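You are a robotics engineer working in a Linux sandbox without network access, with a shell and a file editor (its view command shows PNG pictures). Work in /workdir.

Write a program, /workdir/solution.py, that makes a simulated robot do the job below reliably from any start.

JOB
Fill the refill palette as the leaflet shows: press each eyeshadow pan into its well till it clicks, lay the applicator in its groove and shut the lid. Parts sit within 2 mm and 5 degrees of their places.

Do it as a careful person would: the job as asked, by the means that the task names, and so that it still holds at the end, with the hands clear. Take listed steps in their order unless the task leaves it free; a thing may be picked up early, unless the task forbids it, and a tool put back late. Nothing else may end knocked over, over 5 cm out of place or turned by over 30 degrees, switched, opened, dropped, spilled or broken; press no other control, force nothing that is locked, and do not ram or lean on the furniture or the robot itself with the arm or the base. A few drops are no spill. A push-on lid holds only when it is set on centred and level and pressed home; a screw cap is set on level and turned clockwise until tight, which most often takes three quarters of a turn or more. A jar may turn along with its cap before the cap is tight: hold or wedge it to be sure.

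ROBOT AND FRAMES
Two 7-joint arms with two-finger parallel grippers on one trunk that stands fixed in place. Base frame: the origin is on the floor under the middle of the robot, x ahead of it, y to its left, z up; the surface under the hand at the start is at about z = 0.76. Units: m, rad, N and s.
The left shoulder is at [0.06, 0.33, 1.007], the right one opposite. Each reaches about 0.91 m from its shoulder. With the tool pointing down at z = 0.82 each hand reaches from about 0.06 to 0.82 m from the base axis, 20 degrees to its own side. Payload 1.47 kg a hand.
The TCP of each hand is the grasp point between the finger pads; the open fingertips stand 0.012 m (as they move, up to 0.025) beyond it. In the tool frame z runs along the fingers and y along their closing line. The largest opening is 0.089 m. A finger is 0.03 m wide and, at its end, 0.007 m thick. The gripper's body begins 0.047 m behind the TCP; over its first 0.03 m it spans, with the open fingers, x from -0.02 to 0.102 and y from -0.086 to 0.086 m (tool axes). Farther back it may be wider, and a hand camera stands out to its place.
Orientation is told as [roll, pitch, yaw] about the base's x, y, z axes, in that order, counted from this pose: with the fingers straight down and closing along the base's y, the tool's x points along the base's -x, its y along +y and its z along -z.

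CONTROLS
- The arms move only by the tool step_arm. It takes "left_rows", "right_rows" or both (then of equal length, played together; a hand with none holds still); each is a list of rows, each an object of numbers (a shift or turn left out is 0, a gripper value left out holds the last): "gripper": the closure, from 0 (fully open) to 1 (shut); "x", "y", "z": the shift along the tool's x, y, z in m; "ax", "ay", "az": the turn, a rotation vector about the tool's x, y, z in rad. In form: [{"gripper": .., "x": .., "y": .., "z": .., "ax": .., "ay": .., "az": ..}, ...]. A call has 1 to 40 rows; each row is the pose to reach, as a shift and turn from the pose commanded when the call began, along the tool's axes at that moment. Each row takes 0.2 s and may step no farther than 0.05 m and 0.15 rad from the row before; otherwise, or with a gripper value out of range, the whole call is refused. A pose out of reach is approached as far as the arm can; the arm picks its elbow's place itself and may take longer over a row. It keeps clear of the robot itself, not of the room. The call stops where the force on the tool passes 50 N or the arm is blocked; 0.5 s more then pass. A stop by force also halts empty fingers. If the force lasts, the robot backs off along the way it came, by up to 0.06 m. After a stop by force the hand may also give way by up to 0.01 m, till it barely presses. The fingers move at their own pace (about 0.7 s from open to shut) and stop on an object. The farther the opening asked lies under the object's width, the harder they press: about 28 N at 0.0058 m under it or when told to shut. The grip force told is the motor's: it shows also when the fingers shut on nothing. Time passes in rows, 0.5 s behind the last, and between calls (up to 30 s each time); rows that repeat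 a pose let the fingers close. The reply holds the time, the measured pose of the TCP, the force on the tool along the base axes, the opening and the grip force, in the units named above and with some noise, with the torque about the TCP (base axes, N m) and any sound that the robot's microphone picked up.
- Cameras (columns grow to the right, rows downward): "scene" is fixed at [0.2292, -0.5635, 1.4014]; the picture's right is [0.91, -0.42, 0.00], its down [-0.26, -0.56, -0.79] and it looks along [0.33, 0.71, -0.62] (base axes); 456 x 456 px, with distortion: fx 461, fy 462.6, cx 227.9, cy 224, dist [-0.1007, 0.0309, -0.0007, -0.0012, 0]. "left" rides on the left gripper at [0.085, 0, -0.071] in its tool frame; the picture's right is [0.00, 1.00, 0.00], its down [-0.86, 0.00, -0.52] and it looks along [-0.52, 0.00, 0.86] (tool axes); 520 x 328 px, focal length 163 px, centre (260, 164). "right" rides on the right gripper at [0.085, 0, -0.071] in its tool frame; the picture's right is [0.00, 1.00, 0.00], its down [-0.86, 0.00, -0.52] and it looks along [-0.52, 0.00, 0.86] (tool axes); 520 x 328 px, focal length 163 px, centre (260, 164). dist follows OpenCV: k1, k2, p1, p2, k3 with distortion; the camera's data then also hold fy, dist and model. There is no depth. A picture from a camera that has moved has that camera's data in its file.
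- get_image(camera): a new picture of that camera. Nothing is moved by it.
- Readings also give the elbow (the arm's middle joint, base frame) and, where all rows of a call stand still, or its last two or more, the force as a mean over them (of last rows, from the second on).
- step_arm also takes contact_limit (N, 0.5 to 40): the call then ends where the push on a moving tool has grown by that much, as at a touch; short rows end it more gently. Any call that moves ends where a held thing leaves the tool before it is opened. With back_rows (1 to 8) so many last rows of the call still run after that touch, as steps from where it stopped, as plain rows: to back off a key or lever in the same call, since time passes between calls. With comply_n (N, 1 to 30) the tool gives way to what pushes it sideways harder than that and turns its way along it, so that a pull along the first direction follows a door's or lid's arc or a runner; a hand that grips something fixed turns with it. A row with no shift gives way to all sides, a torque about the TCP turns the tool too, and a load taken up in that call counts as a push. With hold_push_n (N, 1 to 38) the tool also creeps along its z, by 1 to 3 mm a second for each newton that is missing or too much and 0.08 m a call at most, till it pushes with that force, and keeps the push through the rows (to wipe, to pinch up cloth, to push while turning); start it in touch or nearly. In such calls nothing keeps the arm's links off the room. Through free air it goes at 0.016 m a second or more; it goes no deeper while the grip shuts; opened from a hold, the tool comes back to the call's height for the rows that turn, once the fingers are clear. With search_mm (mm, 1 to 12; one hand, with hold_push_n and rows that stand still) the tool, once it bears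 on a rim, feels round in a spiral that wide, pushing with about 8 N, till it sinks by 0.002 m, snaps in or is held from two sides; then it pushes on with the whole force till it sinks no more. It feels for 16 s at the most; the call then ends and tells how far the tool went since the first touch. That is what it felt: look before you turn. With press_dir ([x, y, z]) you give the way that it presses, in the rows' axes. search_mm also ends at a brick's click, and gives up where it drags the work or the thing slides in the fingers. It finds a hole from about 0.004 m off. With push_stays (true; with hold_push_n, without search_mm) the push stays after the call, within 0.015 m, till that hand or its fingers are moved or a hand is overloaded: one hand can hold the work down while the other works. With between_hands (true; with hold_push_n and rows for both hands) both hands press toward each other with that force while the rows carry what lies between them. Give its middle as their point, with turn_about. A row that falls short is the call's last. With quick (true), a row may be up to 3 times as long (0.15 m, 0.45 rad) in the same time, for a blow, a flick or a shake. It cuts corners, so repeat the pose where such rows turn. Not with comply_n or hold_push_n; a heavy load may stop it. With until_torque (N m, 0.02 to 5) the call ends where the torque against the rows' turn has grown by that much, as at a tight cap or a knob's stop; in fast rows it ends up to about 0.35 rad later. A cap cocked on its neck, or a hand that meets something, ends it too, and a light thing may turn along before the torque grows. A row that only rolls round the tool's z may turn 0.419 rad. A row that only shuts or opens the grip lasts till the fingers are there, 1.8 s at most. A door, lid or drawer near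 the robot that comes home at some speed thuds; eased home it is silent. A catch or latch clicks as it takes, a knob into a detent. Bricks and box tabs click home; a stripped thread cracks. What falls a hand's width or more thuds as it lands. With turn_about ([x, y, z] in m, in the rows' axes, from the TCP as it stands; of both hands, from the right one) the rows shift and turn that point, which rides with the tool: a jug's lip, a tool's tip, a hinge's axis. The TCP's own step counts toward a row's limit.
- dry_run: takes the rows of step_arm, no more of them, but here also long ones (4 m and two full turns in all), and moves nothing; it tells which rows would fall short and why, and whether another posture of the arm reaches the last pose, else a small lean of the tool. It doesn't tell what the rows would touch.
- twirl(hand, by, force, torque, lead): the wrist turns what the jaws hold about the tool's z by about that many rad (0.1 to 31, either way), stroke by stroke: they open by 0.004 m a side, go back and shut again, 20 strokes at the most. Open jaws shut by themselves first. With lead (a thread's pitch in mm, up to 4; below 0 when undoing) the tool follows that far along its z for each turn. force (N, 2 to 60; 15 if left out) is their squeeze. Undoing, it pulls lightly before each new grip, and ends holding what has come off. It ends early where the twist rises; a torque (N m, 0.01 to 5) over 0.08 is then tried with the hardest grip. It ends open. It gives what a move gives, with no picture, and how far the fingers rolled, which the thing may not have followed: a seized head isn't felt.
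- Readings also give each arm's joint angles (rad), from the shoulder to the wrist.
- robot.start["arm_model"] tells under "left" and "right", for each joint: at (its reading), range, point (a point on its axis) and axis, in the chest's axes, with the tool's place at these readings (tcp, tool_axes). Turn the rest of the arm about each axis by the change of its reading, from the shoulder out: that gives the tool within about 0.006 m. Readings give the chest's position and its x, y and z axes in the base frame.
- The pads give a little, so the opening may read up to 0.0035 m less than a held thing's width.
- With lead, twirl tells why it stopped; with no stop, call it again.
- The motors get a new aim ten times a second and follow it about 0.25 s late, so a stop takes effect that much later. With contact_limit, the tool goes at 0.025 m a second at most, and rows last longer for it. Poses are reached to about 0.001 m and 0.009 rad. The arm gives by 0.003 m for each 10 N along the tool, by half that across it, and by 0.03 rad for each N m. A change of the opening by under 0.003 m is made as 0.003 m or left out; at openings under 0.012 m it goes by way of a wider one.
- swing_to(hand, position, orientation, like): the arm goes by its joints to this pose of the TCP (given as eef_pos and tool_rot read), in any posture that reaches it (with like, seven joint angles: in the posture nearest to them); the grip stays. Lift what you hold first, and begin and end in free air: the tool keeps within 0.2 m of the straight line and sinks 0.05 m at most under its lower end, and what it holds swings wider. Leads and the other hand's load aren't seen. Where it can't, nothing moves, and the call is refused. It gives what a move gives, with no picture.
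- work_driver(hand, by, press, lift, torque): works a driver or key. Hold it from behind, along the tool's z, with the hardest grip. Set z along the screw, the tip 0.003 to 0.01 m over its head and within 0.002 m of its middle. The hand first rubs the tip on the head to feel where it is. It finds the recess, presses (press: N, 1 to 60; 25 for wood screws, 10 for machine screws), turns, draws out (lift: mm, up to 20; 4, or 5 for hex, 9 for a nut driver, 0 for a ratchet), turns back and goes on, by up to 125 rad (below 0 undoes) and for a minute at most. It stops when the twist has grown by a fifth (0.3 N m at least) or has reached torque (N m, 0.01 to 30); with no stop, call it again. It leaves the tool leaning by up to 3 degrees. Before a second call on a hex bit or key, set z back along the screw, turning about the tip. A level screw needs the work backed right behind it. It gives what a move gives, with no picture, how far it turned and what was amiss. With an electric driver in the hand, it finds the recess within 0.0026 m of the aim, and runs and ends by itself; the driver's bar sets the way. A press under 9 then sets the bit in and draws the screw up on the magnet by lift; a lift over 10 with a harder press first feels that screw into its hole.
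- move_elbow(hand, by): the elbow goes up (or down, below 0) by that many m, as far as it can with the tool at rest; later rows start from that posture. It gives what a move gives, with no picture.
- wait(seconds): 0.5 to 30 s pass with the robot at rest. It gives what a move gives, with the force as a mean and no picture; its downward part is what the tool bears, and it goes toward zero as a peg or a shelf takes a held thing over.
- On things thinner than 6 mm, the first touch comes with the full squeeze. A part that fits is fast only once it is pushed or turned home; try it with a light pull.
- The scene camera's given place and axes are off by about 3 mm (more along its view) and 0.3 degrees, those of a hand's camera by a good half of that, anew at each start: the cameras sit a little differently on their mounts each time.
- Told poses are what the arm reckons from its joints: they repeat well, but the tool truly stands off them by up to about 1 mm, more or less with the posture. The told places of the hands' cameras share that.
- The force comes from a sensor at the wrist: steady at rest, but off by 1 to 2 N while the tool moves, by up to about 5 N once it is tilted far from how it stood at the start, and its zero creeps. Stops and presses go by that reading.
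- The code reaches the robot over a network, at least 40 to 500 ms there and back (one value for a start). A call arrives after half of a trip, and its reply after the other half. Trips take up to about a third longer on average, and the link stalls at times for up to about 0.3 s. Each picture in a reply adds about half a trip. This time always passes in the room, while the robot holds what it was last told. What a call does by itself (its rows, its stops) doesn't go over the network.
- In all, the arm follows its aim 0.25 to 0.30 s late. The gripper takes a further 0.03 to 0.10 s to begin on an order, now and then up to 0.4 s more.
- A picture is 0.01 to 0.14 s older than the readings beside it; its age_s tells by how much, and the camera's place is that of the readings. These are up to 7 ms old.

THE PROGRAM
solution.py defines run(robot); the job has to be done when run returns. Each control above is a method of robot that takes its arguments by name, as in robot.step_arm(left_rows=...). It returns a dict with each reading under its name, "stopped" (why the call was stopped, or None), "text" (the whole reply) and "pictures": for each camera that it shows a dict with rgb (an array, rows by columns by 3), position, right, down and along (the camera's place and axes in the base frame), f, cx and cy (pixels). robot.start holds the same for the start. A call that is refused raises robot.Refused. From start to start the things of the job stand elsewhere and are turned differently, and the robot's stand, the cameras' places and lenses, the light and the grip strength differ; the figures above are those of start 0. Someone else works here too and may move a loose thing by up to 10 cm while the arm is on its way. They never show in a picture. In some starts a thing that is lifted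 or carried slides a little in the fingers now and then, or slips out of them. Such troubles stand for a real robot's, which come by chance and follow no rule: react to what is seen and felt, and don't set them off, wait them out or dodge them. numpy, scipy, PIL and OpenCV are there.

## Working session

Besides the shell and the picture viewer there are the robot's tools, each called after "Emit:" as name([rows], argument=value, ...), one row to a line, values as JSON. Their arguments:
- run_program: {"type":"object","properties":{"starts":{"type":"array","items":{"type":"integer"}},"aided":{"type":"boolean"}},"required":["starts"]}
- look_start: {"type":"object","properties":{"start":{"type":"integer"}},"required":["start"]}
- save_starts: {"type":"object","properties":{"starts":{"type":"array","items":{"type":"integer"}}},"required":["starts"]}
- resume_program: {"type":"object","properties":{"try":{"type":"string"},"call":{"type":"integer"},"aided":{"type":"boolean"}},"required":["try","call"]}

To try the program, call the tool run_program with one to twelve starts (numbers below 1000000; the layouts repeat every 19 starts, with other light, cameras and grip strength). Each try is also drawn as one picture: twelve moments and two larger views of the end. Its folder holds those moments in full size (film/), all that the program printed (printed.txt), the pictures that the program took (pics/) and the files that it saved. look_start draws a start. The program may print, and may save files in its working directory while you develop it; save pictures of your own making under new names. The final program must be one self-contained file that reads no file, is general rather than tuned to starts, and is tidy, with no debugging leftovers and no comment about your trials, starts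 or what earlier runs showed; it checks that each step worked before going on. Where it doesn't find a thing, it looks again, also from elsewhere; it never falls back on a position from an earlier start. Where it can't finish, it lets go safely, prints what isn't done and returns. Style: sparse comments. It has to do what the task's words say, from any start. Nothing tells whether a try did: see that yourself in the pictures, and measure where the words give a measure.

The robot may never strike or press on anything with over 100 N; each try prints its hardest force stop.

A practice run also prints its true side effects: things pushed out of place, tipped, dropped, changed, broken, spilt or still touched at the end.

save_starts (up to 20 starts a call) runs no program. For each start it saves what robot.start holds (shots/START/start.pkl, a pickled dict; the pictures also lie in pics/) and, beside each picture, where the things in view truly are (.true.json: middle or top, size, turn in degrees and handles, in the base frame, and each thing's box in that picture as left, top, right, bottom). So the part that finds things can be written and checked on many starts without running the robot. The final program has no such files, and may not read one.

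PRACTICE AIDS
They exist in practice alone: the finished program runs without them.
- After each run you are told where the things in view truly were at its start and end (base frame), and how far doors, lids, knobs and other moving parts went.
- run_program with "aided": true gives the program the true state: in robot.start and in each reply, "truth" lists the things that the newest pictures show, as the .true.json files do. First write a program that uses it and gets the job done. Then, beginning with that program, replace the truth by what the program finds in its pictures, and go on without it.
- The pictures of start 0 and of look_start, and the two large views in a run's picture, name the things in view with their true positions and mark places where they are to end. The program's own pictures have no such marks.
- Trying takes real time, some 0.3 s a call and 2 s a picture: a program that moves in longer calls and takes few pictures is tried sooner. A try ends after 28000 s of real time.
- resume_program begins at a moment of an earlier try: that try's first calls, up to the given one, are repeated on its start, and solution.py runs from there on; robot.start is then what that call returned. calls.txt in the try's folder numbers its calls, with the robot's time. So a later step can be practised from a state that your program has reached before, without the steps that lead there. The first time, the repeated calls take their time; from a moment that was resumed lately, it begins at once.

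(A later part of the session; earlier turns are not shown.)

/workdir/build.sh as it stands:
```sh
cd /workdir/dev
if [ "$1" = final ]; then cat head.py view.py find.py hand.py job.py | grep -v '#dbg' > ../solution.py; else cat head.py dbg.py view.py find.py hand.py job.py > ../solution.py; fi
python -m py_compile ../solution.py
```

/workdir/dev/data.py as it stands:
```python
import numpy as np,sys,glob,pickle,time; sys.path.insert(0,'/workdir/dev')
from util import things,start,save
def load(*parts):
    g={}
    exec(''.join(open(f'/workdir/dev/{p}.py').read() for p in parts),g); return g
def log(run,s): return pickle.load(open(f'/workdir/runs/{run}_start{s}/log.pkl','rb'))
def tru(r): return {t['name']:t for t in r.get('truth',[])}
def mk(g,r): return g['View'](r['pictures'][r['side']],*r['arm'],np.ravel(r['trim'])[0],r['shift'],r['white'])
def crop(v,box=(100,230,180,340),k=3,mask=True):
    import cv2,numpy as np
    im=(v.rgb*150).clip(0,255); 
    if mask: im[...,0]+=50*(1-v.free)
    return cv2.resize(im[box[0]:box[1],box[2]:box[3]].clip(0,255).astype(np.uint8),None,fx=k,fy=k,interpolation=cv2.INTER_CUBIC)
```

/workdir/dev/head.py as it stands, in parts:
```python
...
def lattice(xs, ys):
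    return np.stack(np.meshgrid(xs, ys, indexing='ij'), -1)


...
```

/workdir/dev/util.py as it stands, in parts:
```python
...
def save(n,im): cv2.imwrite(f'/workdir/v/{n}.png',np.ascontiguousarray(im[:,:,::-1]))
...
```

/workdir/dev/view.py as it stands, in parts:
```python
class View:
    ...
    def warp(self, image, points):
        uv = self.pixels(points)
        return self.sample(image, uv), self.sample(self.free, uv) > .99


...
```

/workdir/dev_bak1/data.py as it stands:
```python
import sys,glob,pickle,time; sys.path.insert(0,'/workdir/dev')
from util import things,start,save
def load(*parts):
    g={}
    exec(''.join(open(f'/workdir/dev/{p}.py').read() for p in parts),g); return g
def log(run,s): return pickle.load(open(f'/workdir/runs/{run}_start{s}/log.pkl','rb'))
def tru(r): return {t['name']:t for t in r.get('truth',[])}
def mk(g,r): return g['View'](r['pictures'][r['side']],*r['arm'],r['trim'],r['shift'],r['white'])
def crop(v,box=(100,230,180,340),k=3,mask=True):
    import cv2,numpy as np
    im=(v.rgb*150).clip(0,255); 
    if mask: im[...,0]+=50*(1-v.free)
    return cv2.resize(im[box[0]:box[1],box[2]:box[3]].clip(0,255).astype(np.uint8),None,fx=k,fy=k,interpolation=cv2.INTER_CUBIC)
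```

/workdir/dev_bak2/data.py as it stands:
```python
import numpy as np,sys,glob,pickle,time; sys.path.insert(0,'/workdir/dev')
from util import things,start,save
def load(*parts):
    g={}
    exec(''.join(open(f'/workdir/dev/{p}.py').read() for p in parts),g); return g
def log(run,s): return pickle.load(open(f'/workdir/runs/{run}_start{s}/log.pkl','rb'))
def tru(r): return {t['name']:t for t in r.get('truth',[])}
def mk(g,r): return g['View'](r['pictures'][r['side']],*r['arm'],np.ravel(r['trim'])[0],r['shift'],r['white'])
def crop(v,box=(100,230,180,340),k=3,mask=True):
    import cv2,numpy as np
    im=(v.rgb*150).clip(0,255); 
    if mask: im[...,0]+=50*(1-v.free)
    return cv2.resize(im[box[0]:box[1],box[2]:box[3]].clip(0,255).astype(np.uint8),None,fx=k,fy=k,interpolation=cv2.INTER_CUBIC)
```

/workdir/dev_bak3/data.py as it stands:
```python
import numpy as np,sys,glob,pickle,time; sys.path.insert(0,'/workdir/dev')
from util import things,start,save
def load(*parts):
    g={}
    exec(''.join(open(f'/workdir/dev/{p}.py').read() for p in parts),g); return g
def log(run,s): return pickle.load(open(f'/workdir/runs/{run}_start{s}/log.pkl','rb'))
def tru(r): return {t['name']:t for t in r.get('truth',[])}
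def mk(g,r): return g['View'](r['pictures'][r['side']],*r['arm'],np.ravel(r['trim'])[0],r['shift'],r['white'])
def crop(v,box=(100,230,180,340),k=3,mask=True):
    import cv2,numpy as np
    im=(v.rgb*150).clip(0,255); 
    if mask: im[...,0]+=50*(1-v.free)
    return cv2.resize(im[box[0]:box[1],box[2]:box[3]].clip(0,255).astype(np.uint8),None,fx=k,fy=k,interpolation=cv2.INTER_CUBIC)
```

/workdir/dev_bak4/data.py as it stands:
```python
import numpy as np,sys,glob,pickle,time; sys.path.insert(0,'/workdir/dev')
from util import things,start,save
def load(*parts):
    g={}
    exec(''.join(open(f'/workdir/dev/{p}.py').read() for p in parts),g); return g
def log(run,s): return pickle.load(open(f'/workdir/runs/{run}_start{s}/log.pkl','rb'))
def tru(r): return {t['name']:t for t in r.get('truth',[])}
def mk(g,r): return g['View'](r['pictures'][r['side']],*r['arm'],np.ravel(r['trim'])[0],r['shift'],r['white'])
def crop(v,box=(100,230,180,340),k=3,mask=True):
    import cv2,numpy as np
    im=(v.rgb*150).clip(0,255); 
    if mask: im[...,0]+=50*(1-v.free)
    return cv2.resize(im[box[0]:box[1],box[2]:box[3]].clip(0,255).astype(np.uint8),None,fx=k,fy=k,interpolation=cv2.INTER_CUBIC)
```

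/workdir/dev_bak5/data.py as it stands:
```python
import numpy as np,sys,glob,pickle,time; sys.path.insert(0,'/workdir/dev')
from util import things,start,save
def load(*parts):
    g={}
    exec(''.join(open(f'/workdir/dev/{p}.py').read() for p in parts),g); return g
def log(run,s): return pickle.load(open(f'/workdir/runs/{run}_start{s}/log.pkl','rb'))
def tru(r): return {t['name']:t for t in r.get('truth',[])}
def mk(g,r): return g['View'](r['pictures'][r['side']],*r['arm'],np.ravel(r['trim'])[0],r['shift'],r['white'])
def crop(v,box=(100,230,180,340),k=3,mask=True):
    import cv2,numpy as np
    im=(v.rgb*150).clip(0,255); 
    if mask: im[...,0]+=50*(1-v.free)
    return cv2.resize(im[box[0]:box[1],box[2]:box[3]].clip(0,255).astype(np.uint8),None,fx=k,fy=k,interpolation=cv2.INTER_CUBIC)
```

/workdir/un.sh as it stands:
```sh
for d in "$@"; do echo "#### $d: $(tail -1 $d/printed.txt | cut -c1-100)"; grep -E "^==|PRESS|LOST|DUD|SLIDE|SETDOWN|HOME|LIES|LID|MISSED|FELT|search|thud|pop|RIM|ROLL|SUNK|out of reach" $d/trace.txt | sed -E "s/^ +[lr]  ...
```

Emit:
run_program(starts=[69,76,77,78,79,80,81,82,83,84])

```text
start 69: the program ran to its end; ended at 697 s after 282 calls; force stops 0; side effects: none; picture: runs/028_start69/film.png
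truly, at the start (base frame, m): refill palette middle [0.638, -0.014, 0.765], turned -102.0 degrees; eyeshadow applicator middle [0.61, 0.204, 0.775], turned -80.0 degrees; cream eyeshadow pan middle [0.717, -0.232, 0.77], turned -87.0 degrees; yellow eyeshadow pan middle [0.65, 0.242, 0.77], turned -69.0 degrees; orange eyeshadow pan middle [0.663, -0.261, 0.77], turned -94.0 degrees; red eyeshadow pan middle [0.698, 0.276, 0.77], turned -90.0 degrees; pink eyeshadow pan middle [0.717, -0.287, 0.77], turned -80.0 degrees; green eyeshadow pan middle [0.718, -0.177, 0.77], turned -94.0 degrees; teal eyeshadow pan middle [0.708, 0.222, 0.77], turned -83.0 degrees; blue eyeshadow pan middle [0.664, -0.201, 0.77], turned -101.0 degrees; purple eyeshadow pan middle [0.66, 0.183, 0.77], turned -90.0 degrees; brown eyeshadow pan middle [0.718, 0.168, 0.77], turned -76.0 degrees; little powder bowl middle [0.66, 0.46, 0.776], turned -90.0 degrees; right refill tray middle [0.669, -0.231, 0.765], turned -91.0 degrees; stopwatch lanyard middle [0.633, -0.389, 0.763]; stopwatch lanyard middle [0.637, -0.393, 0.762]
truly, at the end (base frame, m): refill palette middle [0.611, -0.006, 0.765], turned -102.0 degrees; eyeshadow applicator middle [0.57, 0.003, 0.77], turned -101.0 degrees; cream eyeshadow pan middle [0.657, 0.06, 0.773], turned -102.0 degrees; yellow eyeshadow pan middle [0.65, 0.024, 0.773], turned -102.0 degrees; orange eyeshadow pan middle [0.642, -0.012, 0.773], turned 78.0 degrees; red eyeshadow pan middle [0.635, -0.048, 0.773], turned 168.0 degrees; pink eyeshadow pan middle [0.628, -0.085, 0.773], turned -12.0 degrees; green eyeshadow pan middle [0.618, 0.068, 0.773], turned -102.0 degrees; teal eyeshadow pan middle [0.611, 0.032, 0.773], turned -101.0 degrees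; blue eyeshadow pan middle [0.603, -0.004, 0.773], turned 168.0 degrees; purple eyeshadow pan middle [0.596, -0.04, 0.773], turned -102.0 degrees; brown eyeshadow pan middle [0.588, -0.077, 0.773], turned -101.0 degrees; stopwatch lanyard middle [0.633, -0.389, 0.763]; stopwatch lanyard middle [0.637, -0.393, 0.762]; little powder bowl middle [0.66, 0.46, 0.776], turned -90.0 degrees; knotted lanyard hank middle [0.668, -0.382, 0.767], turned -98.0 degrees
truly, parts that move: refill palette lid turns from 0 (shut) to 105 (open) degrees: 105 at the start, -0 to 105 on the way, -0 at the end
All pans and the applicator are in, and the lid is shut.

start 76: the program ran to its end; ended at 462 s after 200 calls; force stops 0; side effects: none; picture: runs/028_start76/film.png
truly, at the start (base frame, m): refill palette middle [0.513, 0.096, 0.765], turned 158.0 degrees; eyeshadow applicator middle [0.535, 0.297, 0.775], turned -72.0 degrees; cream eyeshadow pan middle [0.615, -0.147, 0.77], turned -89.0 degrees; yellow eyeshadow pan middle [0.569, 0.34, 0.77], turned -61.0 degrees; orange eyeshadow pan middle [0.56, -0.175, 0.77], turned -96.0 degrees; red eyeshadow pan middle [0.613, 0.381, 0.77], turned -82.0 degrees; pink eyeshadow pan middle [0.613, -0.202, 0.77], turned -82.0 degrees; green eyeshadow pan middle [0.617, -0.092, 0.77], turned -96.0 degrees; teal eyeshadow pan middle [0.63, 0.328, 0.77], turned -75.0 degrees; blue eyeshadow pan middle [0.562, -0.115, 0.77], turned -103.0 degrees; purple eyeshadow pan middle [0.588, 0.283, 0.77], turned -82.0 degrees; brown eyeshadow pan middle [0.647, 0.276, 0.77], turned -68.0 degrees; refill palette lid middle [0.483, 0.021, 0.823], turned to 105.0 degrees (shut 0.0, open 105.0); right refill tray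 middle [0.567, -0.145, 0.765], turned -92.0 degrees; stopwatch lanyard middle [0.533, -0.289, 0.763]; stopwatch lanyard middle [0.537, -0.293, 0.762]
truly, at the end (base frame, m): refill palette middle [0.513, 0.093, 0.765], turned 158.0 degrees; eyeshadow applicator middle [0.529, 0.132, 0.77], turned -22.0 degrees; cream eyeshadow pan middle [0.57, 0.036, 0.773], turned -112.0 degrees; yellow eyeshadow pan middle [0.535, 0.05, 0.773], turned -112.0 degrees; orange eyeshadow pan middle [0.501, 0.063, 0.773], turned -112.0 degrees; red eyeshadow pan middle [0.467, 0.077, 0.773], turned -112.0 degrees; pink eyeshadow pan middle [0.432, 0.091, 0.773], turned -112.0 degrees; green eyeshadow pan middle [0.585, 0.073, 0.773], turned 158.0 degrees; teal eyeshadow pan middle [0.55, 0.087, 0.773], turned -112.0 degrees; blue eyeshadow pan middle [0.516, 0.101, 0.773], turned 68.0 degrees; purple eyeshadow pan middle [0.482, 0.114, 0.773], turned -112.0 degrees; brown eyeshadow pan middle [0.447, 0.128, 0.773], turned -113.0 degrees; stopwatch lanyard middle [0.524, -0.36, 0.762]; stopwatch lanyard middle [0.529, -0.352, 0.763]; whistle middle [0.539, -0.316, 0.769], turned -100.0 degrees; stopwatch middle [0.572, -0.367, 0.769], turned -94.0 degrees
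truly, parts that move: refill palette lid turns from 0 (shut) to 105 (open) degrees: 105 at the start, -0 to 105 on the way, -0 at the end
All pans and the applicator are in, and the lid is shut.

start 77: the program ran to its end; ended at 369 s after 198 calls; force stops 0; side effects: none; picture: runs/028_start77/film.png
truly, at the start (base frame, m): refill palette middle [0.558, 0.039, 0.765], turned 103.0 degrees; eyeshadow applicator middle [0.584, 0.262, 0.775], turned -86.0 degrees; cream eyeshadow pan middle [0.648, -0.189, 0.77], turned -86.0 degrees; yellow eyeshadow pan middle [0.627, 0.296, 0.77], turned -75.0 degrees; orange eyeshadow pan middle [0.594, -0.219, 0.77], turned -93.0 degrees; red eyeshadow pan middle [0.679, 0.325, 0.77], turned -96.0 degrees; pink eyeshadow pan middle [0.648, -0.244, 0.77], turned -79.0 degrees; green eyeshadow pan middle [0.648, -0.134, 0.77], turned -93.0 degrees; teal eyeshadow pan middle [0.683, 0.27, 0.77], turned -89.0 degrees; blue eyeshadow pan middle [0.594, -0.159, 0.77], turned -100.0 degrees; purple eyeshadow pan middle [0.632, 0.236, 0.77], turned -96.0 degrees; brown eyeshadow pan middle [0.688, 0.215, 0.77], turned -82.0 degrees; refill palette lid middle [0.48, 0.021, 0.823], turned to 105.0 degrees (shut 0.0, open 105.0); right refill tray middle [0.6, -0.189, 0.765], turned -90.0 degrees; stopwatch lanyard middle [0.583, -0.339, 0.763]; stopwatch lanyard middle [0.587, -0.343, 0.762]
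truly, at the end (base frame, m): refill palette middle [0.554, 0.03, 0.765], turned 102.0 degrees; eyeshadow applicator middle [0.595, 0.039, 0.77], turned -78.0 degrees; cream eyeshadow pan middle [0.538, -0.049, 0.773], turned 12.0 degrees; yellow eyeshadow pan middle [0.531, -0.012, 0.773], turned -78.0 degrees; orange eyeshadow pan middle [0.523, 0.024, 0.773], turned -78.0 degrees; red eyeshadow pan middle [0.515, 0.06, 0.773], turned -169.0 degrees; pink eyeshadow pan middle [0.508, 0.096, 0.773], turned 12.0 degrees; green eyeshadow pan middle [0.577, -0.04, 0.773], turned -169.0 degrees; teal eyeshadow pan middle [0.57, -0.004, 0.773], turned -78.0 degrees; blue eyeshadow pan middle [0.562, 0.032, 0.773], turned -78.0 degrees; purple eyeshadow pan middle [0.555, 0.068, 0.773], turned -78.0 degrees; brown eyeshadow pan middle [0.547, 0.104, 0.773], turned -78.0 degrees; stopwatch lanyard middle [0.574, -0.41, 0.762]; stopwatch lanyard middle [0.579, -0.402, 0.763]; whistle middle [0.589, -0.366, 0.769], turned -100.0 degrees; stopwatch lanyard middle [0.583, -0.339, 0.763]
truly, parts that move: refill palette lid turns from 0 (shut) to 105 (open) degrees: 105 at the start, 0 to 105 on the way, 0 at the end
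All pans and the applicator are in, and the lid is shut.

start 78: the program ran to its end; ended at 444 s after 200 calls; force stops 0; side effects: none; picture: runs/028_start78/film.png
truly, at the start (base frame, m): refill palette middle [0.519, 0.044, 0.765], turned 37.0 degrees; eyeshadow applicator middle [0.521, 0.269, 0.775], turned -95.0 degrees; cream eyeshadow pan middle [0.602, -0.181, 0.77], turned -82.0 degrees; yellow eyeshadow pan middle [0.569, 0.294, 0.77], turned -85.0 degrees; orange eyeshadow pan middle [0.551, -0.216, 0.77], turned -89.0 degrees; red eyeshadow pan middle [0.625, 0.314, 0.77], turned -106.0 degrees; pink eyeshadow pan middle [0.607, -0.236, 0.77], turned -75.0 degrees; green eyeshadow pan middle [0.597, -0.127, 0.77], turned -89.0 degrees; teal eyeshadow pan middle [0.62, 0.259, 0.77], turned -99.0 degrees; blue eyeshadow pan middle [0.546, -0.156, 0.77], turned -96.0 degrees; purple eyeshadow pan middle [0.564, 0.235, 0.77], turned -106.0 degrees; brown eyeshadow pan middle [0.615, 0.205, 0.77], turned -92.0 degrees; refill palette lid middle [0.472, 0.108, 0.823], turned to 105.0 degrees (shut 0.0, open 105.0); left refill tray middle [0.572, 0.264, 0.765], turned -95.0 degrees; right refill tray middle [0.554, -0.185, 0.765], turned -85.0 degrees; stopwatch lanyard middle [0.533, -0.339, 0.763]
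truly, at the end (base frame, m): refill palette middle [0.511, 0.037, 0.765], turned 37.0 degrees; eyeshadow applicator middle [0.536, 0.004, 0.77], turned 37.0 degrees; cream eyeshadow pan middle [0.432, 0.019, 0.773], turned -53.0 degrees; yellow eyeshadow pan middle [0.462, 0.041, 0.773], turned -143.0 degrees; orange eyeshadow pan middle [0.492, 0.063, 0.773], turned -53.0 degrees; red eyeshadow pan middle [0.521, 0.085, 0.773], turned -143.0 degrees; pink eyeshadow pan middle [0.551, 0.107, 0.773], turned -54.0 degrees; green eyeshadow pan middle [0.456, -0.013, 0.773], turned -53.0 degrees; teal eyeshadow pan middle [0.486, 0.009, 0.773], turned -143.0 degrees; blue eyeshadow pan middle [0.516, 0.031, 0.773], turned -53.0 degrees; purple eyeshadow pan middle [0.545, 0.053, 0.773], turned 127.0 degrees; brown eyeshadow pan middle [0.575, 0.075, 0.773], turned -144.0 degrees; stopwatch lanyard middle [0.524, -0.41, 0.762]; stopwatch lanyard middle [0.529, -0.402, 0.763]; whistle middle [0.539, -0.365, 0.769], turned -100.0 degrees; stopwatch lanyard middle [0.533, -0.339, 0.763]
truly, parts that move: refill palette lid turns from 0 (shut) to 105 (open) degrees: 105 at the start, -0 to 105 on the way, -0 at the end
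All pans and the applicator are in, and the lid is shut.

start 79: the program ran to its end; ended at 489 s after 227 calls; force stops 0; side effects: none; picture: runs/028_start79/film.png
truly, at the start (base frame, m): refill palette middle [0.63, -0.064, 0.765], turned -89.0 degrees; eyeshadow applicator middle [0.575, 0.185, 0.775], turned -98.0 degrees; cream eyeshadow pan middle [0.659, -0.278, 0.77], turned -88.0 degrees; yellow eyeshadow pan middle [0.625, 0.208, 0.77], turned -88.0 degrees; orange eyeshadow pan middle [0.605, -0.307, 0.77], turned -95.0 degrees; red eyeshadow pan middle [0.682, 0.225, 0.77], turned -109.0 degrees; pink eyeshadow pan middle [0.658, -0.333, 0.77], turned -81.0 degrees; green eyeshadow pan middle [0.66, -0.223, 0.77], turned -95.0 degrees; teal eyeshadow pan middle [0.674, 0.171, 0.77], turned -102.0 degrees; blue eyeshadow pan middle [0.606, -0.247, 0.77], turned -102.0 degrees; purple eyeshadow pan middle [0.616, 0.149, 0.77], turned -109.0 degrees; brown eyeshadow pan middle [0.666, 0.116, 0.77], turned -95.0 degrees; right refill tray middle [0.611, -0.277, 0.765], turned -91.0 degrees; stopwatch lanyard middle [0.583, -0.439, 0.763]; knotted lanyard hank middle [0.618, -0.432, 0.767], turned -98.0 degrees; whistle middle [0.589, -0.466, 0.769], turned -100.0 degrees
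truly, at the end (base frame, m): refill palette middle [0.604, -0.044, 0.765], turned -92.0 degrees; eyeshadow applicator middle [0.562, -0.043, 0.77], turned -92.0 degrees; cream eyeshadow pan middle [0.639, 0.028, 0.773], turned -3.0 degrees; yellow eyeshadow pan middle [0.638, -0.009, 0.773], turned -92.0 degrees; orange eyeshadow pan middle [0.636, -0.046, 0.773], turned -2.0 degrees; red eyeshadow pan middle [0.635, -0.083, 0.773], turned 178.0 degrees; pink eyeshadow pan middle [0.634, -0.12, 0.773], turned -2.0 degrees; green eyeshadow pan middle [0.599, 0.03, 0.773], turned 178.0 degrees; teal eyeshadow pan middle [0.598, -0.007, 0.773], turned 88.0 degrees; blue eyeshadow pan middle [0.596, -0.044, 0.773], turned -92.0 degrees; purple eyeshadow pan middle [0.595, -0.081, 0.773], turned 178.0 degrees; brown eyeshadow pan middle [0.594, -0.118, 0.773], turned -2.0 degrees; stopwatch lanyard middle [0.583, -0.439, 0.763]; whistle middle [0.589, -0.466, 0.769], turned -100.0 degrees; little powder bowl middle [0.61, 0.41, 0.776], turned -90.0 degrees; knotted lanyard hank middle [0.618, -0.432, 0.767], turned -98.0 degrees
truly, parts that move: refill palette lid turns from 0 (shut) to 105 (open) degrees: 105 at the start, -0 to 105 on the way, -0 at the end
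All pans and the applicator are in, and the lid is shut.

start 80: the program ran to its end; ended at 484 s after 226 calls; force stops 0; side effects: none; picture: runs/028_start80/film.png
truly, at the start (base frame, m): refill palette middle [0.699, 0.065, 0.765], turned -20.0 degrees; eyeshadow applicator middle [0.654, 0.277, 0.775], turned -88.0 degrees; cream eyeshadow pan middle [0.756, -0.199, 0.77], turned -85.0 degrees; yellow eyeshadow pan middle [0.699, 0.308, 0.77], turned -78.0 degrees; orange eyeshadow pan middle [0.703, -0.23, 0.77], turned -92.0 degrees; red eyeshadow pan middle [0.752, 0.335, 0.77], turned -99.0 degrees; pink eyeshadow pan middle [0.757, -0.254, 0.77], turned -78.0 degrees; green eyeshadow pan middle [0.755, -0.144, 0.77], turned -92.0 degrees; teal eyeshadow pan middle [0.754, 0.28, 0.77], turned -92.0 degrees; blue eyeshadow pan middle [0.701, -0.17, 0.77], turned -99.0 degrees; purple eyeshadow pan middle [0.701, 0.248, 0.77], turned -99.0 degrees; brown eyeshadow pan middle [0.755, 0.225, 0.77], turned -85.0 degrees
truly, at the end (base frame, m): refill palette middle [0.669, 0.079, 0.765], turned -21.0 degrees; eyeshadow applicator middle [0.653, 0.041, 0.77], turned 159.0 degrees; cream eyeshadow pan middle [0.612, 0.135, 0.773], turned -110.0 degrees; yellow eyeshadow pan middle [0.646, 0.122, 0.773], turned -111.0 degrees; orange eyeshadow pan middle [0.681, 0.109, 0.773], turned -111.0 degrees; red eyeshadow pan middle [0.715, 0.096, 0.773], turned -111.0 degrees; pink eyeshadow pan middle [0.75, 0.082, 0.773], turned -111.0 degrees; green eyeshadow pan middle [0.597, 0.098, 0.773], turned -111.0 degrees; teal eyeshadow pan middle [0.632, 0.085, 0.773], turned -111.0 degrees; blue eyeshadow pan middle [0.666, 0.071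, 0.773], turned -111.0 degrees; purple eyeshadow pan middle [0.701, 0.058, 0.773], turned 159.0 degrees; brown eyeshadow pan middle [0.735, 0.045, 0.773], turned -111.0 degrees; stopwatch lanyard middle [0.674, -0.41, 0.762]; whistle middle [0.689, -0.366, 0.769], turned -100.0 degrees; stopwatch lanyard middle [0.683, -0.339, 0.763]; little powder bowl middle [0.71, 0.51, 0.776], turned -90.0 degrees
truly, parts that move: refill palette lid turns from 0 (shut) to 105 (open) degrees: 105 at the start, -0 to 105 on the way, -0 at the end
All pans and the applicator are in, and the lid is shut.

start 81: the program ran to its end; ended at 453 s after 232 calls; force stops 0; side effects: none; picture: runs/028_start81/film.png
truly, at the start (base frame, m): refill palette middle [0.646, -0.014, 0.765], turned -79.0 degrees; eyeshadow applicator middle [0.641, 0.261, 0.775], turned -95.0 degrees; cream eyeshadow pan middle [0.703, -0.238, 0.77], turned -85.0 degrees; yellow eyeshadow pan middle [0.69, 0.287, 0.77], turned -84.0 degrees; orange eyeshadow pan middle [0.649, -0.269, 0.77], turned -92.0 degrees; red eyeshadow pan middle [0.746, 0.307, 0.77], turned -105.0 degrees; pink eyeshadow pan middle [0.704, -0.293, 0.77], turned -78.0 degrees; green eyeshadow pan middle [0.702, -0.183, 0.77], turned -92.0 degrees; teal eyeshadow pan middle [0.741, 0.252, 0.77], turned -98.0 degrees; blue eyeshadow pan middle [0.648, -0.209, 0.77], turned -99.0 degrees; purple eyeshadow pan middle [0.685, 0.227, 0.77], turned -105.0 degrees; brown eyeshadow pan middle [0.737, 0.198, 0.77], turned -91.0 degrees; right refill tray middle [0.655, -0.239, 0.765], turned -89.0 degrees; little powder bowl middle [0.66, 0.46, 0.776], turned -90.0 degrees; whistle middle [0.639, -0.416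, 0.769], turned -100.0 degrees; knotted lanyard hank middle [0.668, -0.382, 0.767], turned -98.0 degrees
truly, at the end (base frame, m): refill palette middle [0.619, -0.01, 0.765], turned -80.0 degrees; eyeshadow applicator middle [0.577, -0.017, 0.77], turned -80.0 degrees; cream eyeshadow pan middle [0.637, 0.069, 0.773], turned 10.0 degrees; yellow eyeshadow pan middle [0.644, 0.032, 0.773], turned -80.0 degrees; orange eyeshadow pan middle [0.65, -0.004, 0.773], turned 10.0 degrees; red eyeshadow pan middle [0.657, -0.041, 0.773], turned -170.0 degrees; pink eyeshadow pan middle [0.663, -0.077, 0.773], turned 10.0 degrees; green eyeshadow pan middle [0.598, 0.062, 0.773], turned -80.0 degrees; teal eyeshadow pan middle [0.605, 0.025, 0.773], turned -170.0 degrees; blue eyeshadow pan middle [0.611, -0.011, 0.773], turned -80.0 degrees; purple eyeshadow pan middle [0.618, -0.048, 0.773], turned 100.0 degrees; brown eyeshadow pan middle [0.624, -0.084, 0.773], turned 101.0 degrees; stopwatch lanyard middle [0.624, -0.46, 0.762]; stopwatch lanyard middle [0.628, -0.452, 0.763]; stopwatch lanyard middle [0.633, -0.389, 0.763]; whistle middle [0.639, -0.416, 0.769], turned -100.0 degrees
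truly, parts that move: refill palette lid turns from 0 (shut) to 105 (open) degrees: 105 at the start, -0 to 105 on the way, -0 at the end
All pans and the applicator are in, and the lid is shut.

start 82: the program ran to its end; ended at 473 s after 237 calls; force stops 0; side effects: none; picture: runs/028_start82/film.png
truly, at the start (base frame, m): refill palette middle [0.644, 0.011, 0.765], turned 176.0 degrees; eyeshadow applicator middle [0.644, 0.229, 0.775], turned -99.0 degrees; cream eyeshadow pan middle [0.696, -0.235, 0.77], turned -92.0 degrees; yellow eyeshadow pan middle [0.694, 0.251, 0.77], turned -89.0 degrees; orange eyeshadow pan middle [0.639, -0.26, 0.77], turned -99.0 degrees; red eyeshadow pan middle [0.751, 0.267, 0.77], turned -110.0 degrees; pink eyeshadow pan middle [0.691, -0.29, 0.77], turned -85.0 degrees; green eyeshadow pan middle [0.702, -0.18, 0.77], turned -99.0 degrees; teal eyeshadow pan middle [0.742, 0.212, 0.77], turned -103.0 degrees; blue eyeshadow pan middle [0.646, -0.2, 0.77], turned -106.0 degrees; purple eyeshadow pan middle [0.684, 0.192, 0.77], turned -110.0 degrees; brown eyeshadow pan middle [0.733, 0.158, 0.77], turned -96.0 degrees; little powder bowl middle [0.66, 0.46, 0.776], turned -90.0 degrees; refill palette lid middle [0.638, -0.069, 0.823], turned to 105.0 degrees (shut 0.0, open 105.0)
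truly, at the end (base frame, m): refill palette middle [0.621, 0.008, 0.765], turned 175.0 degrees; eyeshadow applicator middle [0.625, 0.05, 0.77], turned 175.0 degrees; cream eyeshadow pan middle [0.692, -0.03, 0.773], turned -95.0 degrees; yellow eyeshadow pan middle [0.656, -0.027, 0.773], turned -95.0 degrees; orange eyeshadow pan middle [0.619, -0.024, 0.773], turned -95.0 degrees; red eyeshadow pan middle [0.582, -0.021, 0.773], turned -95.0 degrees; pink eyeshadow pan middle [0.545, -0.018, 0.773], turned -95.0 degrees; green eyeshadow pan middle [0.696, 0.01, 0.773], turned 175.0 degrees; teal eyeshadow pan middle [0.659, 0.013, 0.773], turned -95.0 degrees; blue eyeshadow pan middle [0.622, 0.016, 0.773], turned -95.0 degrees; purple eyeshadow pan middle [0.585, 0.019, 0.773], turned -95.0 degrees; brown eyeshadow pan middle [0.548, 0.022, 0.773], turned -95.0 degrees; stopwatch lanyard middle [0.624, -0.46, 0.762]; stopwatch lanyard middle [0.628, -0.452, 0.763]; stopwatch lanyard middle [0.633, -0.389, 0.763]; whistle middle [0.639, -0.416, 0.769], turned -100.0 degrees
truly, parts that move: refill palette lid turns from 0 (shut) to 105 (open) degrees: 105 at the start, -0 to 105 on the way, -0 at the end
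All pans and the applicator are in, and the lid is shut.

start 83: the program ran to its end; ended at 459 s after 229 calls; force stops 0; side effects: none; picture: runs/028_start83/film.png
truly, at the start (base frame, m): refill palette middle [0.627, -0.078, 0.765], turned 28.0 degrees; eyeshadow applicator middle [0.634, 0.159, 0.775], turned -67.0 degrees; cream eyeshadow pan middle [0.72, -0.296, 0.77], turned -85.0 degrees; yellow eyeshadow pan middle [0.665, 0.204, 0.77], turned -57.0 degrees; orange eyeshadow pan middle [0.667, -0.328, 0.77], turned -92.0 degrees; red eyeshadow pan middle [0.706, 0.248, 0.77], turned -78.0 degrees; pink eyeshadow pan middle [0.722, -0.351, 0.77], turned -78.0 degrees; green eyeshadow pan middle [0.719, -0.241, 0.77], turned -92.0 degrees; teal eyeshadow pan middle [0.727, 0.197, 0.77], turned -71.0 degrees; blue eyeshadow pan middle [0.665, -0.268, 0.77], turned -99.0 degrees; purple eyeshadow pan middle [0.688, 0.149, 0.77], turned -78.0 degrees; brown eyeshadow pan middle [0.748, 0.147, 0.77], turned -64.0 degrees; stopwatch lanyard middle [0.633, -0.439, 0.763]; right refill tray middle [0.672, -0.297, 0.765], turned -89.0 degrees; whistle middle [0.639, -0.466, 0.769], turned -100.0 degrees; knotted lanyard hank middle [0.668, -0.432, 0.767], turned -98.0 degrees
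truly, at the end (base frame, m): refill palette middle [0.57, -0.086, 0.765], turned 28.0 degrees; eyeshadow applicator middle [0.591, -0.123, 0.77], turned -152.0 degrees; cream eyeshadow pan middle [0.49, -0.093, 0.773], turned -62.0 degrees; yellow eyeshadow pan middle [0.523, -0.075, 0.773], turned -62.0 degrees; orange eyeshadow pan middle [0.555, -0.058, 0.773], turned -61.0 degrees; red eyeshadow pan middle [0.588, -0.041, 0.773], turned -152.0 degrees; pink eyeshadow pan middle [0.621, -0.023, 0.773], turned -62.0 degrees; green eyeshadow pan middle [0.509, -0.128, 0.773], turned -62.0 degrees; teal eyeshadow pan middle [0.541, -0.111, 0.773], turned -152.0 degrees; blue eyeshadow pan middle [0.574, -0.093, 0.773], turned -62.0 degrees; purple eyeshadow pan middle [0.607, -0.076, 0.773], turned -62.0 degrees; brown eyeshadow pan middle [0.639, -0.059, 0.773], turned -152.0 degrees; stopwatch lanyard middle [0.633, -0.439, 0.763]; stopwatch lanyard middle [0.637, -0.443, 0.762]; whistle middle [0.639, -0.466, 0.769], turned -100.0 degrees; little powder bowl middle [0.66, 0.41, 0.776], turned -90.0 degrees
truly, parts that move: refill palette lid turns from 0 (shut) to 105 (open) degrees: 105 at the start, -0 to 105 on the way, -0 at the end
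All pans and the applicator are in, and the lid is shut.

start 84: the program ran to its end; ended at 435 s after 215 calls; force stops 0; side effects: none; picture: runs/028_start84/film.png
truly, at the start (base frame, m): refill palette middle [0.589, -0.085, 0.765], turned -166.0 degrees; eyeshadow applicator middle [0.561, 0.105, 0.775], turned -77.0 degrees; cream eyeshadow pan middle [0.668, -0.293, 0.77], turned -85.0 degrees; yellow eyeshadow pan middle [0.599, 0.145, 0.77], turned -67.0 degrees; orange eyeshadow pan middle [0.615, -0.325, 0.77], turned -92.0 degrees; red eyeshadow pan middle [0.647, 0.181, 0.77], turned -88.0 degrees; pink eyeshadow pan middle [0.67, -0.348, 0.77], turned -78.0 degrees; green eyeshadow pan middle [0.666, -0.238, 0.77], turned -92.0 degrees; teal eyeshadow pan middle [0.659, 0.127, 0.77], turned -81.0 degrees; blue eyeshadow pan middle [0.613, -0.265, 0.77], turned -99.0 degrees; purple eyeshadow pan middle [0.612, 0.086, 0.77], turned -88.0 degrees; brown eyeshadow pan middle [0.671, 0.073, 0.77], turned -74.0 degrees; left refill tray middle [0.612, 0.117, 0.765], turned -77.0 degrees; refill palette lid middle [0.608, -0.163, 0.823], turned to 105.0 degrees (shut 0.0, open 105.0); little powder bowl middle [0.61, 0.36, 0.776], turned -90.0 degrees; right refill tray middle [0.62, -0.294, 0.765], turned -88.0 degrees
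truly, at the end (base frame, m): refill palette middle [0.559, -0.087, 0.765], turned -167.0 degrees; eyeshadow applicator middle [0.549, -0.046, 0.77], turned -167.0 degrees; cream eyeshadow pan middle [0.638, -0.101, 0.773], turned 103.0 degrees; yellow eyeshadow pan middle [0.602, -0.109, 0.773], turned -77.0 degrees; orange eyeshadow pan middle [0.566, -0.118, 0.773], turned -77.0 degrees; red eyeshadow pan middle [0.53, -0.126, 0.773], turned -77.0 degrees; pink eyeshadow pan middle [0.494, -0.134, 0.773], turned -77.0 degrees; green eyeshadow pan middle [0.629, -0.062, 0.773], turned 103.0 degrees; teal eyeshadow pan middle [0.593, -0.07, 0.773], turned -77.0 degrees; blue eyeshadow pan middle [0.557, -0.079, 0.773], turned -167.0 degrees; purple eyeshadow pan middle [0.521, -0.087, 0.773], turned -77.0 degrees; brown eyeshadow pan middle [0.485, -0.095, 0.773], turned -77.0 degrees; stopwatch lanyard middle [0.583, -0.489, 0.763]; stopwatch lanyard middle [0.587, -0.493, 0.762]; whistle middle [0.589, -0.516, 0.769], turned -100.0 degrees; little powder bowl middle [0.61, 0.36, 0.776], turned -90.0 degrees
truly, parts that move: refill palette lid turns from 0 (shut) to 105 (open) degrees: 105 at the start, -0 to 105 on the way, -0 at the end
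All pans and the applicator are in, and the lid is shut.
```

```bash
cd /workdir && sh un.sh runs/028_*
```

```text
#### runs/028_start69: All pans and the applicator are in, and the lid is shut.
|cr SLIDE [-40. 0.] r0.1 |ye l0.1 |or LOST s18 FELT 772.5 RIM 0.06 1.0 MISSED 3.2 0.0 FELT 772.6 RIM 0.03 1.0 MISSED 3.2 0.0 FELT 772.6 SETDOWN 771.6 False False FELT 772.5 RIM 0.03 1.0 r-0.1 |re l-0.1 |pi r0.3 |gr r-0.2 |te l0.1 |bl r0.4 |pu l-0.3 |br s54 FELT 776.4 RIM -0.67 1.0 l-0.1 SLIDE [15.3 0. ] |ap LIES -0.0 0.0 SUNK 773.9 |li 0.7830 ['click']
#### runs/028_start76: All pans and the applicator are in, and the lid is shut.
|cr r-0.0 |ye l-0.2 |or r-0.5 |re l-0.2 |pi r-0.1 |gr r-0.3 |te l-0.2 |bl @ r-0.5 |pu l0.0 |br l0.0 |ap LIES -0.2 0.0 SUNK 773.8 |li 0.7830 ['click']
#### runs/028_start77: All pans and the applicator are in, and the lid is shut.
|cr r-0.2 |ye l-0.0 |or r0.3 |re l-0.1 |pi r-0.3 |gr @ r-0.1 |te l-0.0 |bl r-0.1 |pu l-0.1 |br l-0.2 |ap LIES 0.2 -0.1 SUNK 774.6 |li 0.7908 ['click']
#### runs/028_start78: All pans and the applicator are in, and the lid is shut.
|cr r-0.1 |ye l0.1 |or r-0.0 |re l0.0 |pi r-0.5 |gr r-0.2 |te l1.2 |bl r-0.0 |pu @ l-0.0 |br l-0.1 |ap LIES -1.3 -0.7 SUNK 774.3 |li 0.7835 ['click']
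#### runs/028_start79: All pans and the applicator are in, and the lid is shut.
|cr SLIDE [-60. 0.] r3.7 |ye l2.2 |or r-0.3 |re l-0.0 |pi r2.8 |gr r4.1 |te @ l-2.1 |bl r-0.1 |pu l-0.1 |br l-0.2 SLIDE [35.8 -0.1] |ap LIES -0.0 0.1 SUNK 774.2 |li 0.7832 ['click']
#### runs/028_start80: All pans and the applicator are in, and the lid is shut.
|cr SLIDE [-160. 0.] @ r0.0 |ye @ l0.2 |or @ r-0.7 |re l0.0 |pi r0.1 |gr r0.2 |te @ l-1.4 |bl r-0.4 |pu l0.2 |br l0.1 SLIDE [134.5 0.2] |ap LIES -0.2 0.6 SUNK 773.8 |li 0.7829 ['click']
#### runs/028_start81: All pans and the applicator are in, and the lid is shut.
|cr SLIDE [-40. 0.] @ r-0.0 |ye l-0.0 |or @ r-0.1 |re l0.0 |pi r-0.4 |gr r-0.0 |te l0.0 |bl r0.0 |pu l0.0 |br s44 FELT 776.6 RIM -0.49 1.0 l-0.5 SLIDE [14.8 0. ] |ap LIES -0.0 0.5 SUNK 773.8 |li 0.7831 ['click']
#### runs/028_start82: All pans and the applicator are in, and the lid is shut.
|cr SLIDE [-50. 0.] @ r-0.4 |ye l-0.1 |or r0.2 |re l-0.1 |pi r-0.2 |gr r-0.6 |te l2.1 |bl LOST s38 FELT 773.1 RIM 0.17 1.0 r0.3 |pu l-0.1 |br l1.5 SLIDE [25.7 0.1] |ap LIES 0.5 -0.2 SUNK 773.7 |li 0.783 ['click']
#### runs/028_start83: All pans and the applicator are in, and the lid is shut.
|cr SLIDE [-60. 0.] r-0.0 |ye l-0.1 |or r-0.4 |re l0.3 |pi r-0.4 |gr @ r0.1 |te l0.1 |bl r0.1 |pu l-0.1 |br l-0.3 SLIDE [14.9 0.1] |ap LIES -0.0 -0.6 SUNK 773.9 |li 0.7832 ['click']
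#### runs/028_start84: All pans and the applicator are in, and the lid is shut.
|cr SLIDE [-30. 0.] @ r-0.7 |ye l-0.3 |or r-0.0 |re l-0.1 |pi r0.1 |gr @ r2.6 |te l-0.3 |bl r0.0 |pu l-0.1 |br l-0.2 |ap LIES 0.8 0.2 SUNK 774.2 |li 0.7833 ['click']
```

```bash
cd /workdir && sed -n '/== lid/,$p' runs/028_start77/trace.txt | cut -c1-260; sed -n '/== orange/,/== red/p' runs/028_start69/trace.txt | grep -vE "^    [lr] t" | cut -c1-200
```

```text
== lid
  lid by left -0.035 0 0.035
    l t343.5 n28 [482.8 -17.7 910.5] y115.5 l0.1 j[ 0.8  0.3 -0.2]0.48 f[-0.3 -0.1  0.3] w40.0  
    l t344.7 n3 [472.3 -23.2 910.2] y102.0 l0.1 j[ 0.8  0.3 -0.1]0.68 f[-0.2 -0.2  0.2] w40.0  
  look 51 hover side 0.6
  found palette [555.3  31.4 101.9] err None 775 443 0.97 0.5
    l t347.8 n11 [473.8 -23.1 864.2] y101.5 l-0.3 j[ 0.8  0.3 -0.1]0.71 f[-0.4 -0.4  0.2] w40.0 {'contact_limit': 4} 
    l t355.2 n32 [571.2  -0.3 784.4] y102.0 l-0.1 j[ 0.7  0.6 -0.2]0.86 f[ 0.  -0.2  0.5] w85.0 {'contact_limit': 8} 
    l t357.4 n8 [582.8   2.8 784.2] y102.0 l0.1 j[ 0.7  0.7 -0.2]0.88 f[-0.2 -0.5  0.4] w85.0 {'contact_limit': 4} 
    l t359.1 n5 [582.9   2.3 821.4] y102.0 l-0.0 j[ 0.7  0.6 -0.2]0.87 f[-0.2 -0.3  0.3] w85.0  
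  look 52 lid side 0.6
    l t360.4 n3 [604.2  41.7 819.1] y102.0 l0.1 j[ 0.6  0.6 -0.2]0.94 f[-0.1 -0.3  0.5] w0.0  
    l t362.9 n12 [604.8  42.1 790.8] y102.0 l0.1 j[ 0.6  0.7 -0.2]0.96 f[-0.3 -0.4  0.1] w0.0 {'contact_limit': 3} heard: click | stopped in row 9 (left hand): the force on the tool changed by as much as was asked; the commanded pose now lies on the row's line
  LID 0.7908000499999833 ['click']
    l t364.7 n6 [603.9  42.4 831.6] y102.0 l0.1 j[ 0.6  0.6 -0.2]0.95 f[-0.2 -0.2  0.2] w0.0  
  look 53 shut side 0.6
    l t368.9 n17 [379.8 419.8 950.1] y188.0 l0.4 j[ 0.3 -0.5 -0.5]-0.10 f[ 0.  -0.3  0.1] w0.0  
== orange
  look 16 above orange side -3.4
  found orange [ 663.8 -257.7   85.3] err None 0.82
  look 17 gripped orange side -3.3
  HELD orange [-0.3  0.  -5.4]
  ROUTE 0.8 2
  LOST orange
  look 18 search orange side -3.4
  found orange [ 563.3 -128.7   30. ] err None 0.8781068220310508
  look 19 over orange side -3.3
  found orange [ 568.3 -126.4   30. ] err None OVER [np.float64(1.14), np.float64(0.96), np.float64(0.52)]
  FELT orange 772.5 None
  RIM orange 0.06 1.0 None
  look 20 above orange side -3.3
  found orange [ 567.3 -126.9   32.6] err None 0.97
  MISSED orange 3.2 0.0
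  look 21 over orange side -3.3
  found orange [ 568.5 -126.9   30. ] err None OVER [np.float64(1.15), np.float64(0.97), np.float64(0.52)]
  FELT orange 772.6 None
  RIM orange 0.03 1.0 None
  look 22 above orange side -3.3
  found orange [ 567.7 -129.3   32.2] err None 0.71
  MISSED orange 3.2 0.0
  look 23 over orange side -3.3
  found orange [ 569.4 -127.2   30. ] err None OVER [np.float64(1.13), np.float64(0.95), np.float64(0.51)]
  FELT orange 772.6 None
  look 24 gripped orange side -3.3
  HELD orange [ 0.2  0.  -3.2]
  ROUTE 0.8 0
  SETDOWN 771.6 False False
  look 25 over orange side -3.2
  found orange [ 452.1 -199.     0. ] err None OVER [np.float64(1.15), np.float64(0.97), np.float64(0.51)]
  FELT orange 772.5 None
  RIM orange 0.03 1.0 None
  look 26 above orange side -3.3
  found orange [ 450.2 -201.    -0.3] err None 0.67
  look 27 gripped orange side -3.3
  HELD orange [ 0.3 -0.  -6.5]
  ROUTE 0.8 0
  look 28 hover side -3.3
  found palette [594.  -10.9 258.7] err None 689 627 0.92 -2.8
  touch 1.2 [0.2 0.1 1.2]
  PRESS orange right -0.1 ['snap']
  look 29 seated orange side -3.2
  found palette [594.3 -10.5 258.4] err None 733 652 0.96 -2.8
== red
```

```bash
cd /workdir && cat > t22.py <<'E'
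import sys; sys.path.insert(0,'dev')
from data import *
G=load('head','view','find','hand')
globals().update({k:v for k,v in G.items() if not k.startswith('__') and k not in('log',)})
ims={}
for d in sorted(glob.glob('runs/02[178]*')):
    s=int(d.split('start')[1])
    if s%19 in ims: continue
    L=pickle.load(open(d+'/log.pkl','rb')); foot,axes=L[5][1]['leaflet']
    P=foot+lattice(np.arange(.3,0,-.001),np.arange(-.22,.22,.001))[...,::-1]*[-1,1]@axes[:,:2].T
    best=None
    for tag,r in L[:2]:
        v=mk(G,r); im,seen=v.warp(v.rgb,P)
        w=seen*1./np.linalg.norm(P-v.p,axis=2)**8+1e-9
        best=(im*w[...,None],w) if best is None else (best[0]+im*w[...,None],best[1]+w)
    im=np.ascontiguousarray((best[0]/best[1][...,None]*150).clip(0,255).astype(np.uint8)[110:300,130:440]); cv2.putText(im,str(s%19),(2,14),0,.5,(255,0,0)); ims[s%19]=im
I=[ims[k] for k in sorted(ims)]; print(len(I))
while len(I)%5: I.append(I[0]*0)
save('a',np.vstack([np.hstack(I[i:i+5]) for i in range(0,len(I),5)]))
E
python t22.py
```

```text
19
```

View /workdir/v/a.png

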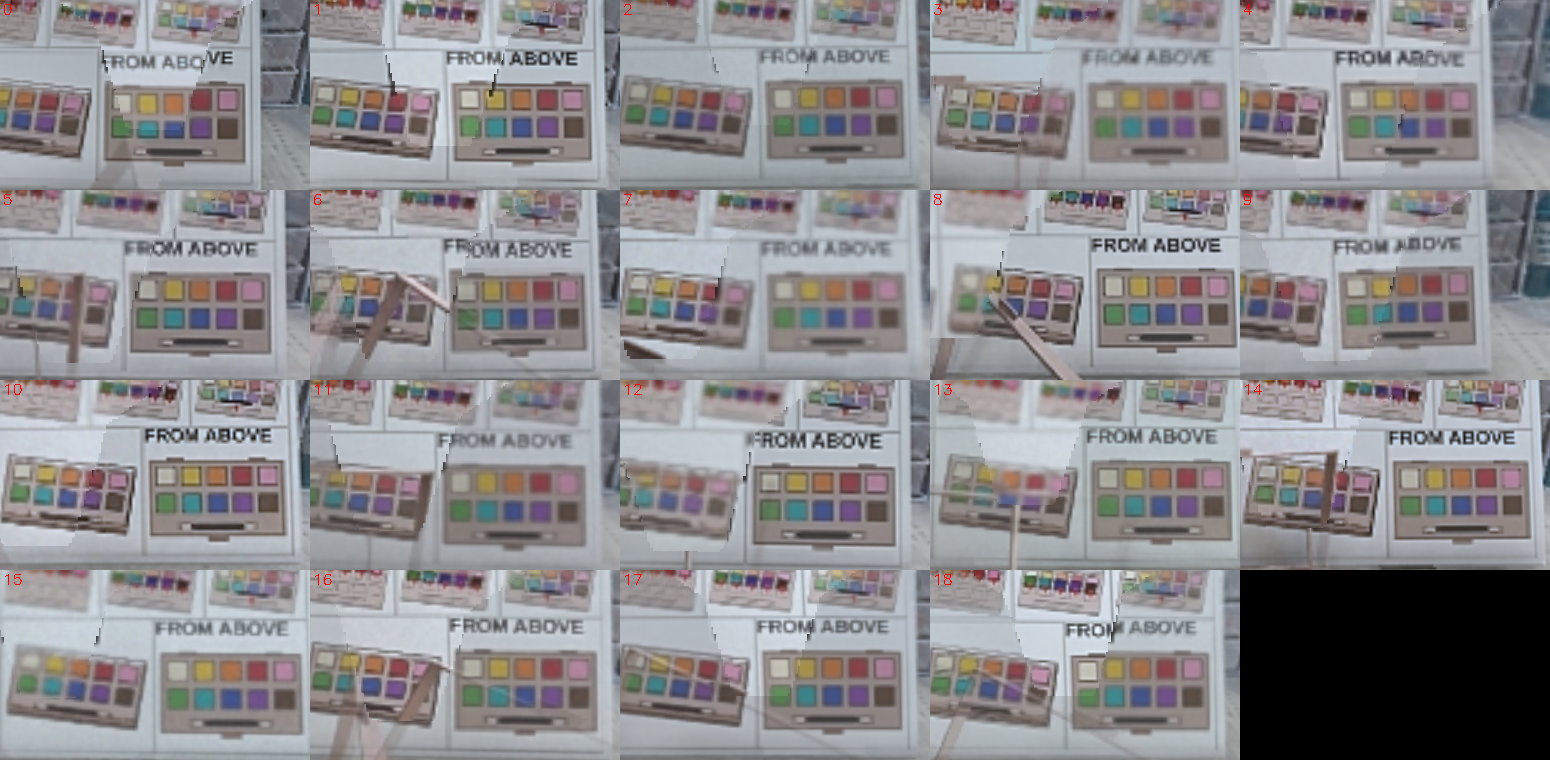

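```bash
cd /workdir && grep -h "^leaflet" runs/02[178]*/trace.txt | awk '{printf "%d ", $2}'; echo; grep -h "LID " runs/*/trace.txt | awk '{printf "%.4f%s ", $2, ($3=="[]"?"(none)":"")}'; echo; sh build.sh final; python -m pyflakes solution.py 2>&1 | head; awk 'length>120' solution.py | wc -l; wc -l solution.py; for c in $(grep -oE "\b[A-Z][A-Z_]{2,}\b" solution.py | sort -u); do n=$(grep -cw $c solution.py); [ $n -lt 2 ] && echo unused $c; done; for f in $(grep -oP "def \K\w+" solution.py); do n=$(grep -cw $f solution.py); [ $n -lt 2 ] && echo unused $f; done; awk 'length>120' solution.py
```

```text
212 224 304 209 145 204 142 263 206 149 234 211 193 254 239 298 229 214 219 190 260 227 310 221 169 165 165 260 238 
0.7836 0.7834 0.7839 0.7943 0.7830 0.7833 0.7835 0.7831 0.7831 0.7841 0.7832 0.7833 0.7840 0.7833 0.7833 0.7837 0.7837 0.7835 0.7838 0.7836 0.7837 0.7838 0.7833 0.7830 0.7830 0.7908 0.7835 0.7832 0.7829 0.7831 0.7830 0.7832 0.7833 
python3.13: No module named pyflakes
12
1194 solution.py
unused INTER_LINEAR
unused TCP
unused TM_CCORR
unused run
        model[..., 2] = ((beyond < 0) - 2. * (beyond > .004) * (beyond < .016) * (inside[..., 1] < .04)) * step ** 2 * 6e3
    far = (miss[..., 0] ** 2 + (miss[..., 1] - .03 * shade) ** 2) / spread ** 2 + ((miss[..., 2] + .7 * shade) / .45) ** 2
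            steps += [(q + (p - q) * k / n, S @ Rotation.from_rotvec(spin * k / n).as_matrix()) for k in range(1, n + 1)]
            gap = np.minimum(gap, box_distance(np.dstack([x, across]), (-PALETTE[0], 0, -LID_THICK), (PALETTE[0], .116, 0)))
        tips = place(goal[[0, 1, 3]], lattice(np.linspace(-.015, .015, 5), np.outer((-1, 1), opening / 2 + np.array([0, .007])).ravel()), 0)
        return min([box_distance(local(pose, tips), -half, half).min() for pose, half, top in boxes if top > goal[2]] + [1])
        pairs += [place(self.palette, [(x * side, y) for y in ys], 0)[:, :2] for side in (-1, 1) for x in (.145, .17, .2)
                vias = np.c_[pair, [max(LOW, min(start[2], goal[2]))] * 2, start[3:] + np.outer(shares, (goal - start)[3:])]
        self.palette = best_of(match_palette(view, self.filled, np.array([.58, 0]), .25, ALL_WAYS, .002) for view in views)[1]
            for leans in [np.arange(7 if pan else 1) * .04] + [(-.3,), (-.55,), (-.8,)] * (pan and name not in self.tops):
                cost = (60 * max(.025 - gap, 0) + 4 * abs(goal[4]) + 3 * abs(wrap(yaw - self.things[name][2], np.pi / 2))
        hand, x, yaw = min(((hand, x, yaw) for hand in self.hands for x in (-.06, -.035, .035, .06) for yaw in (0, np.pi)),
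```

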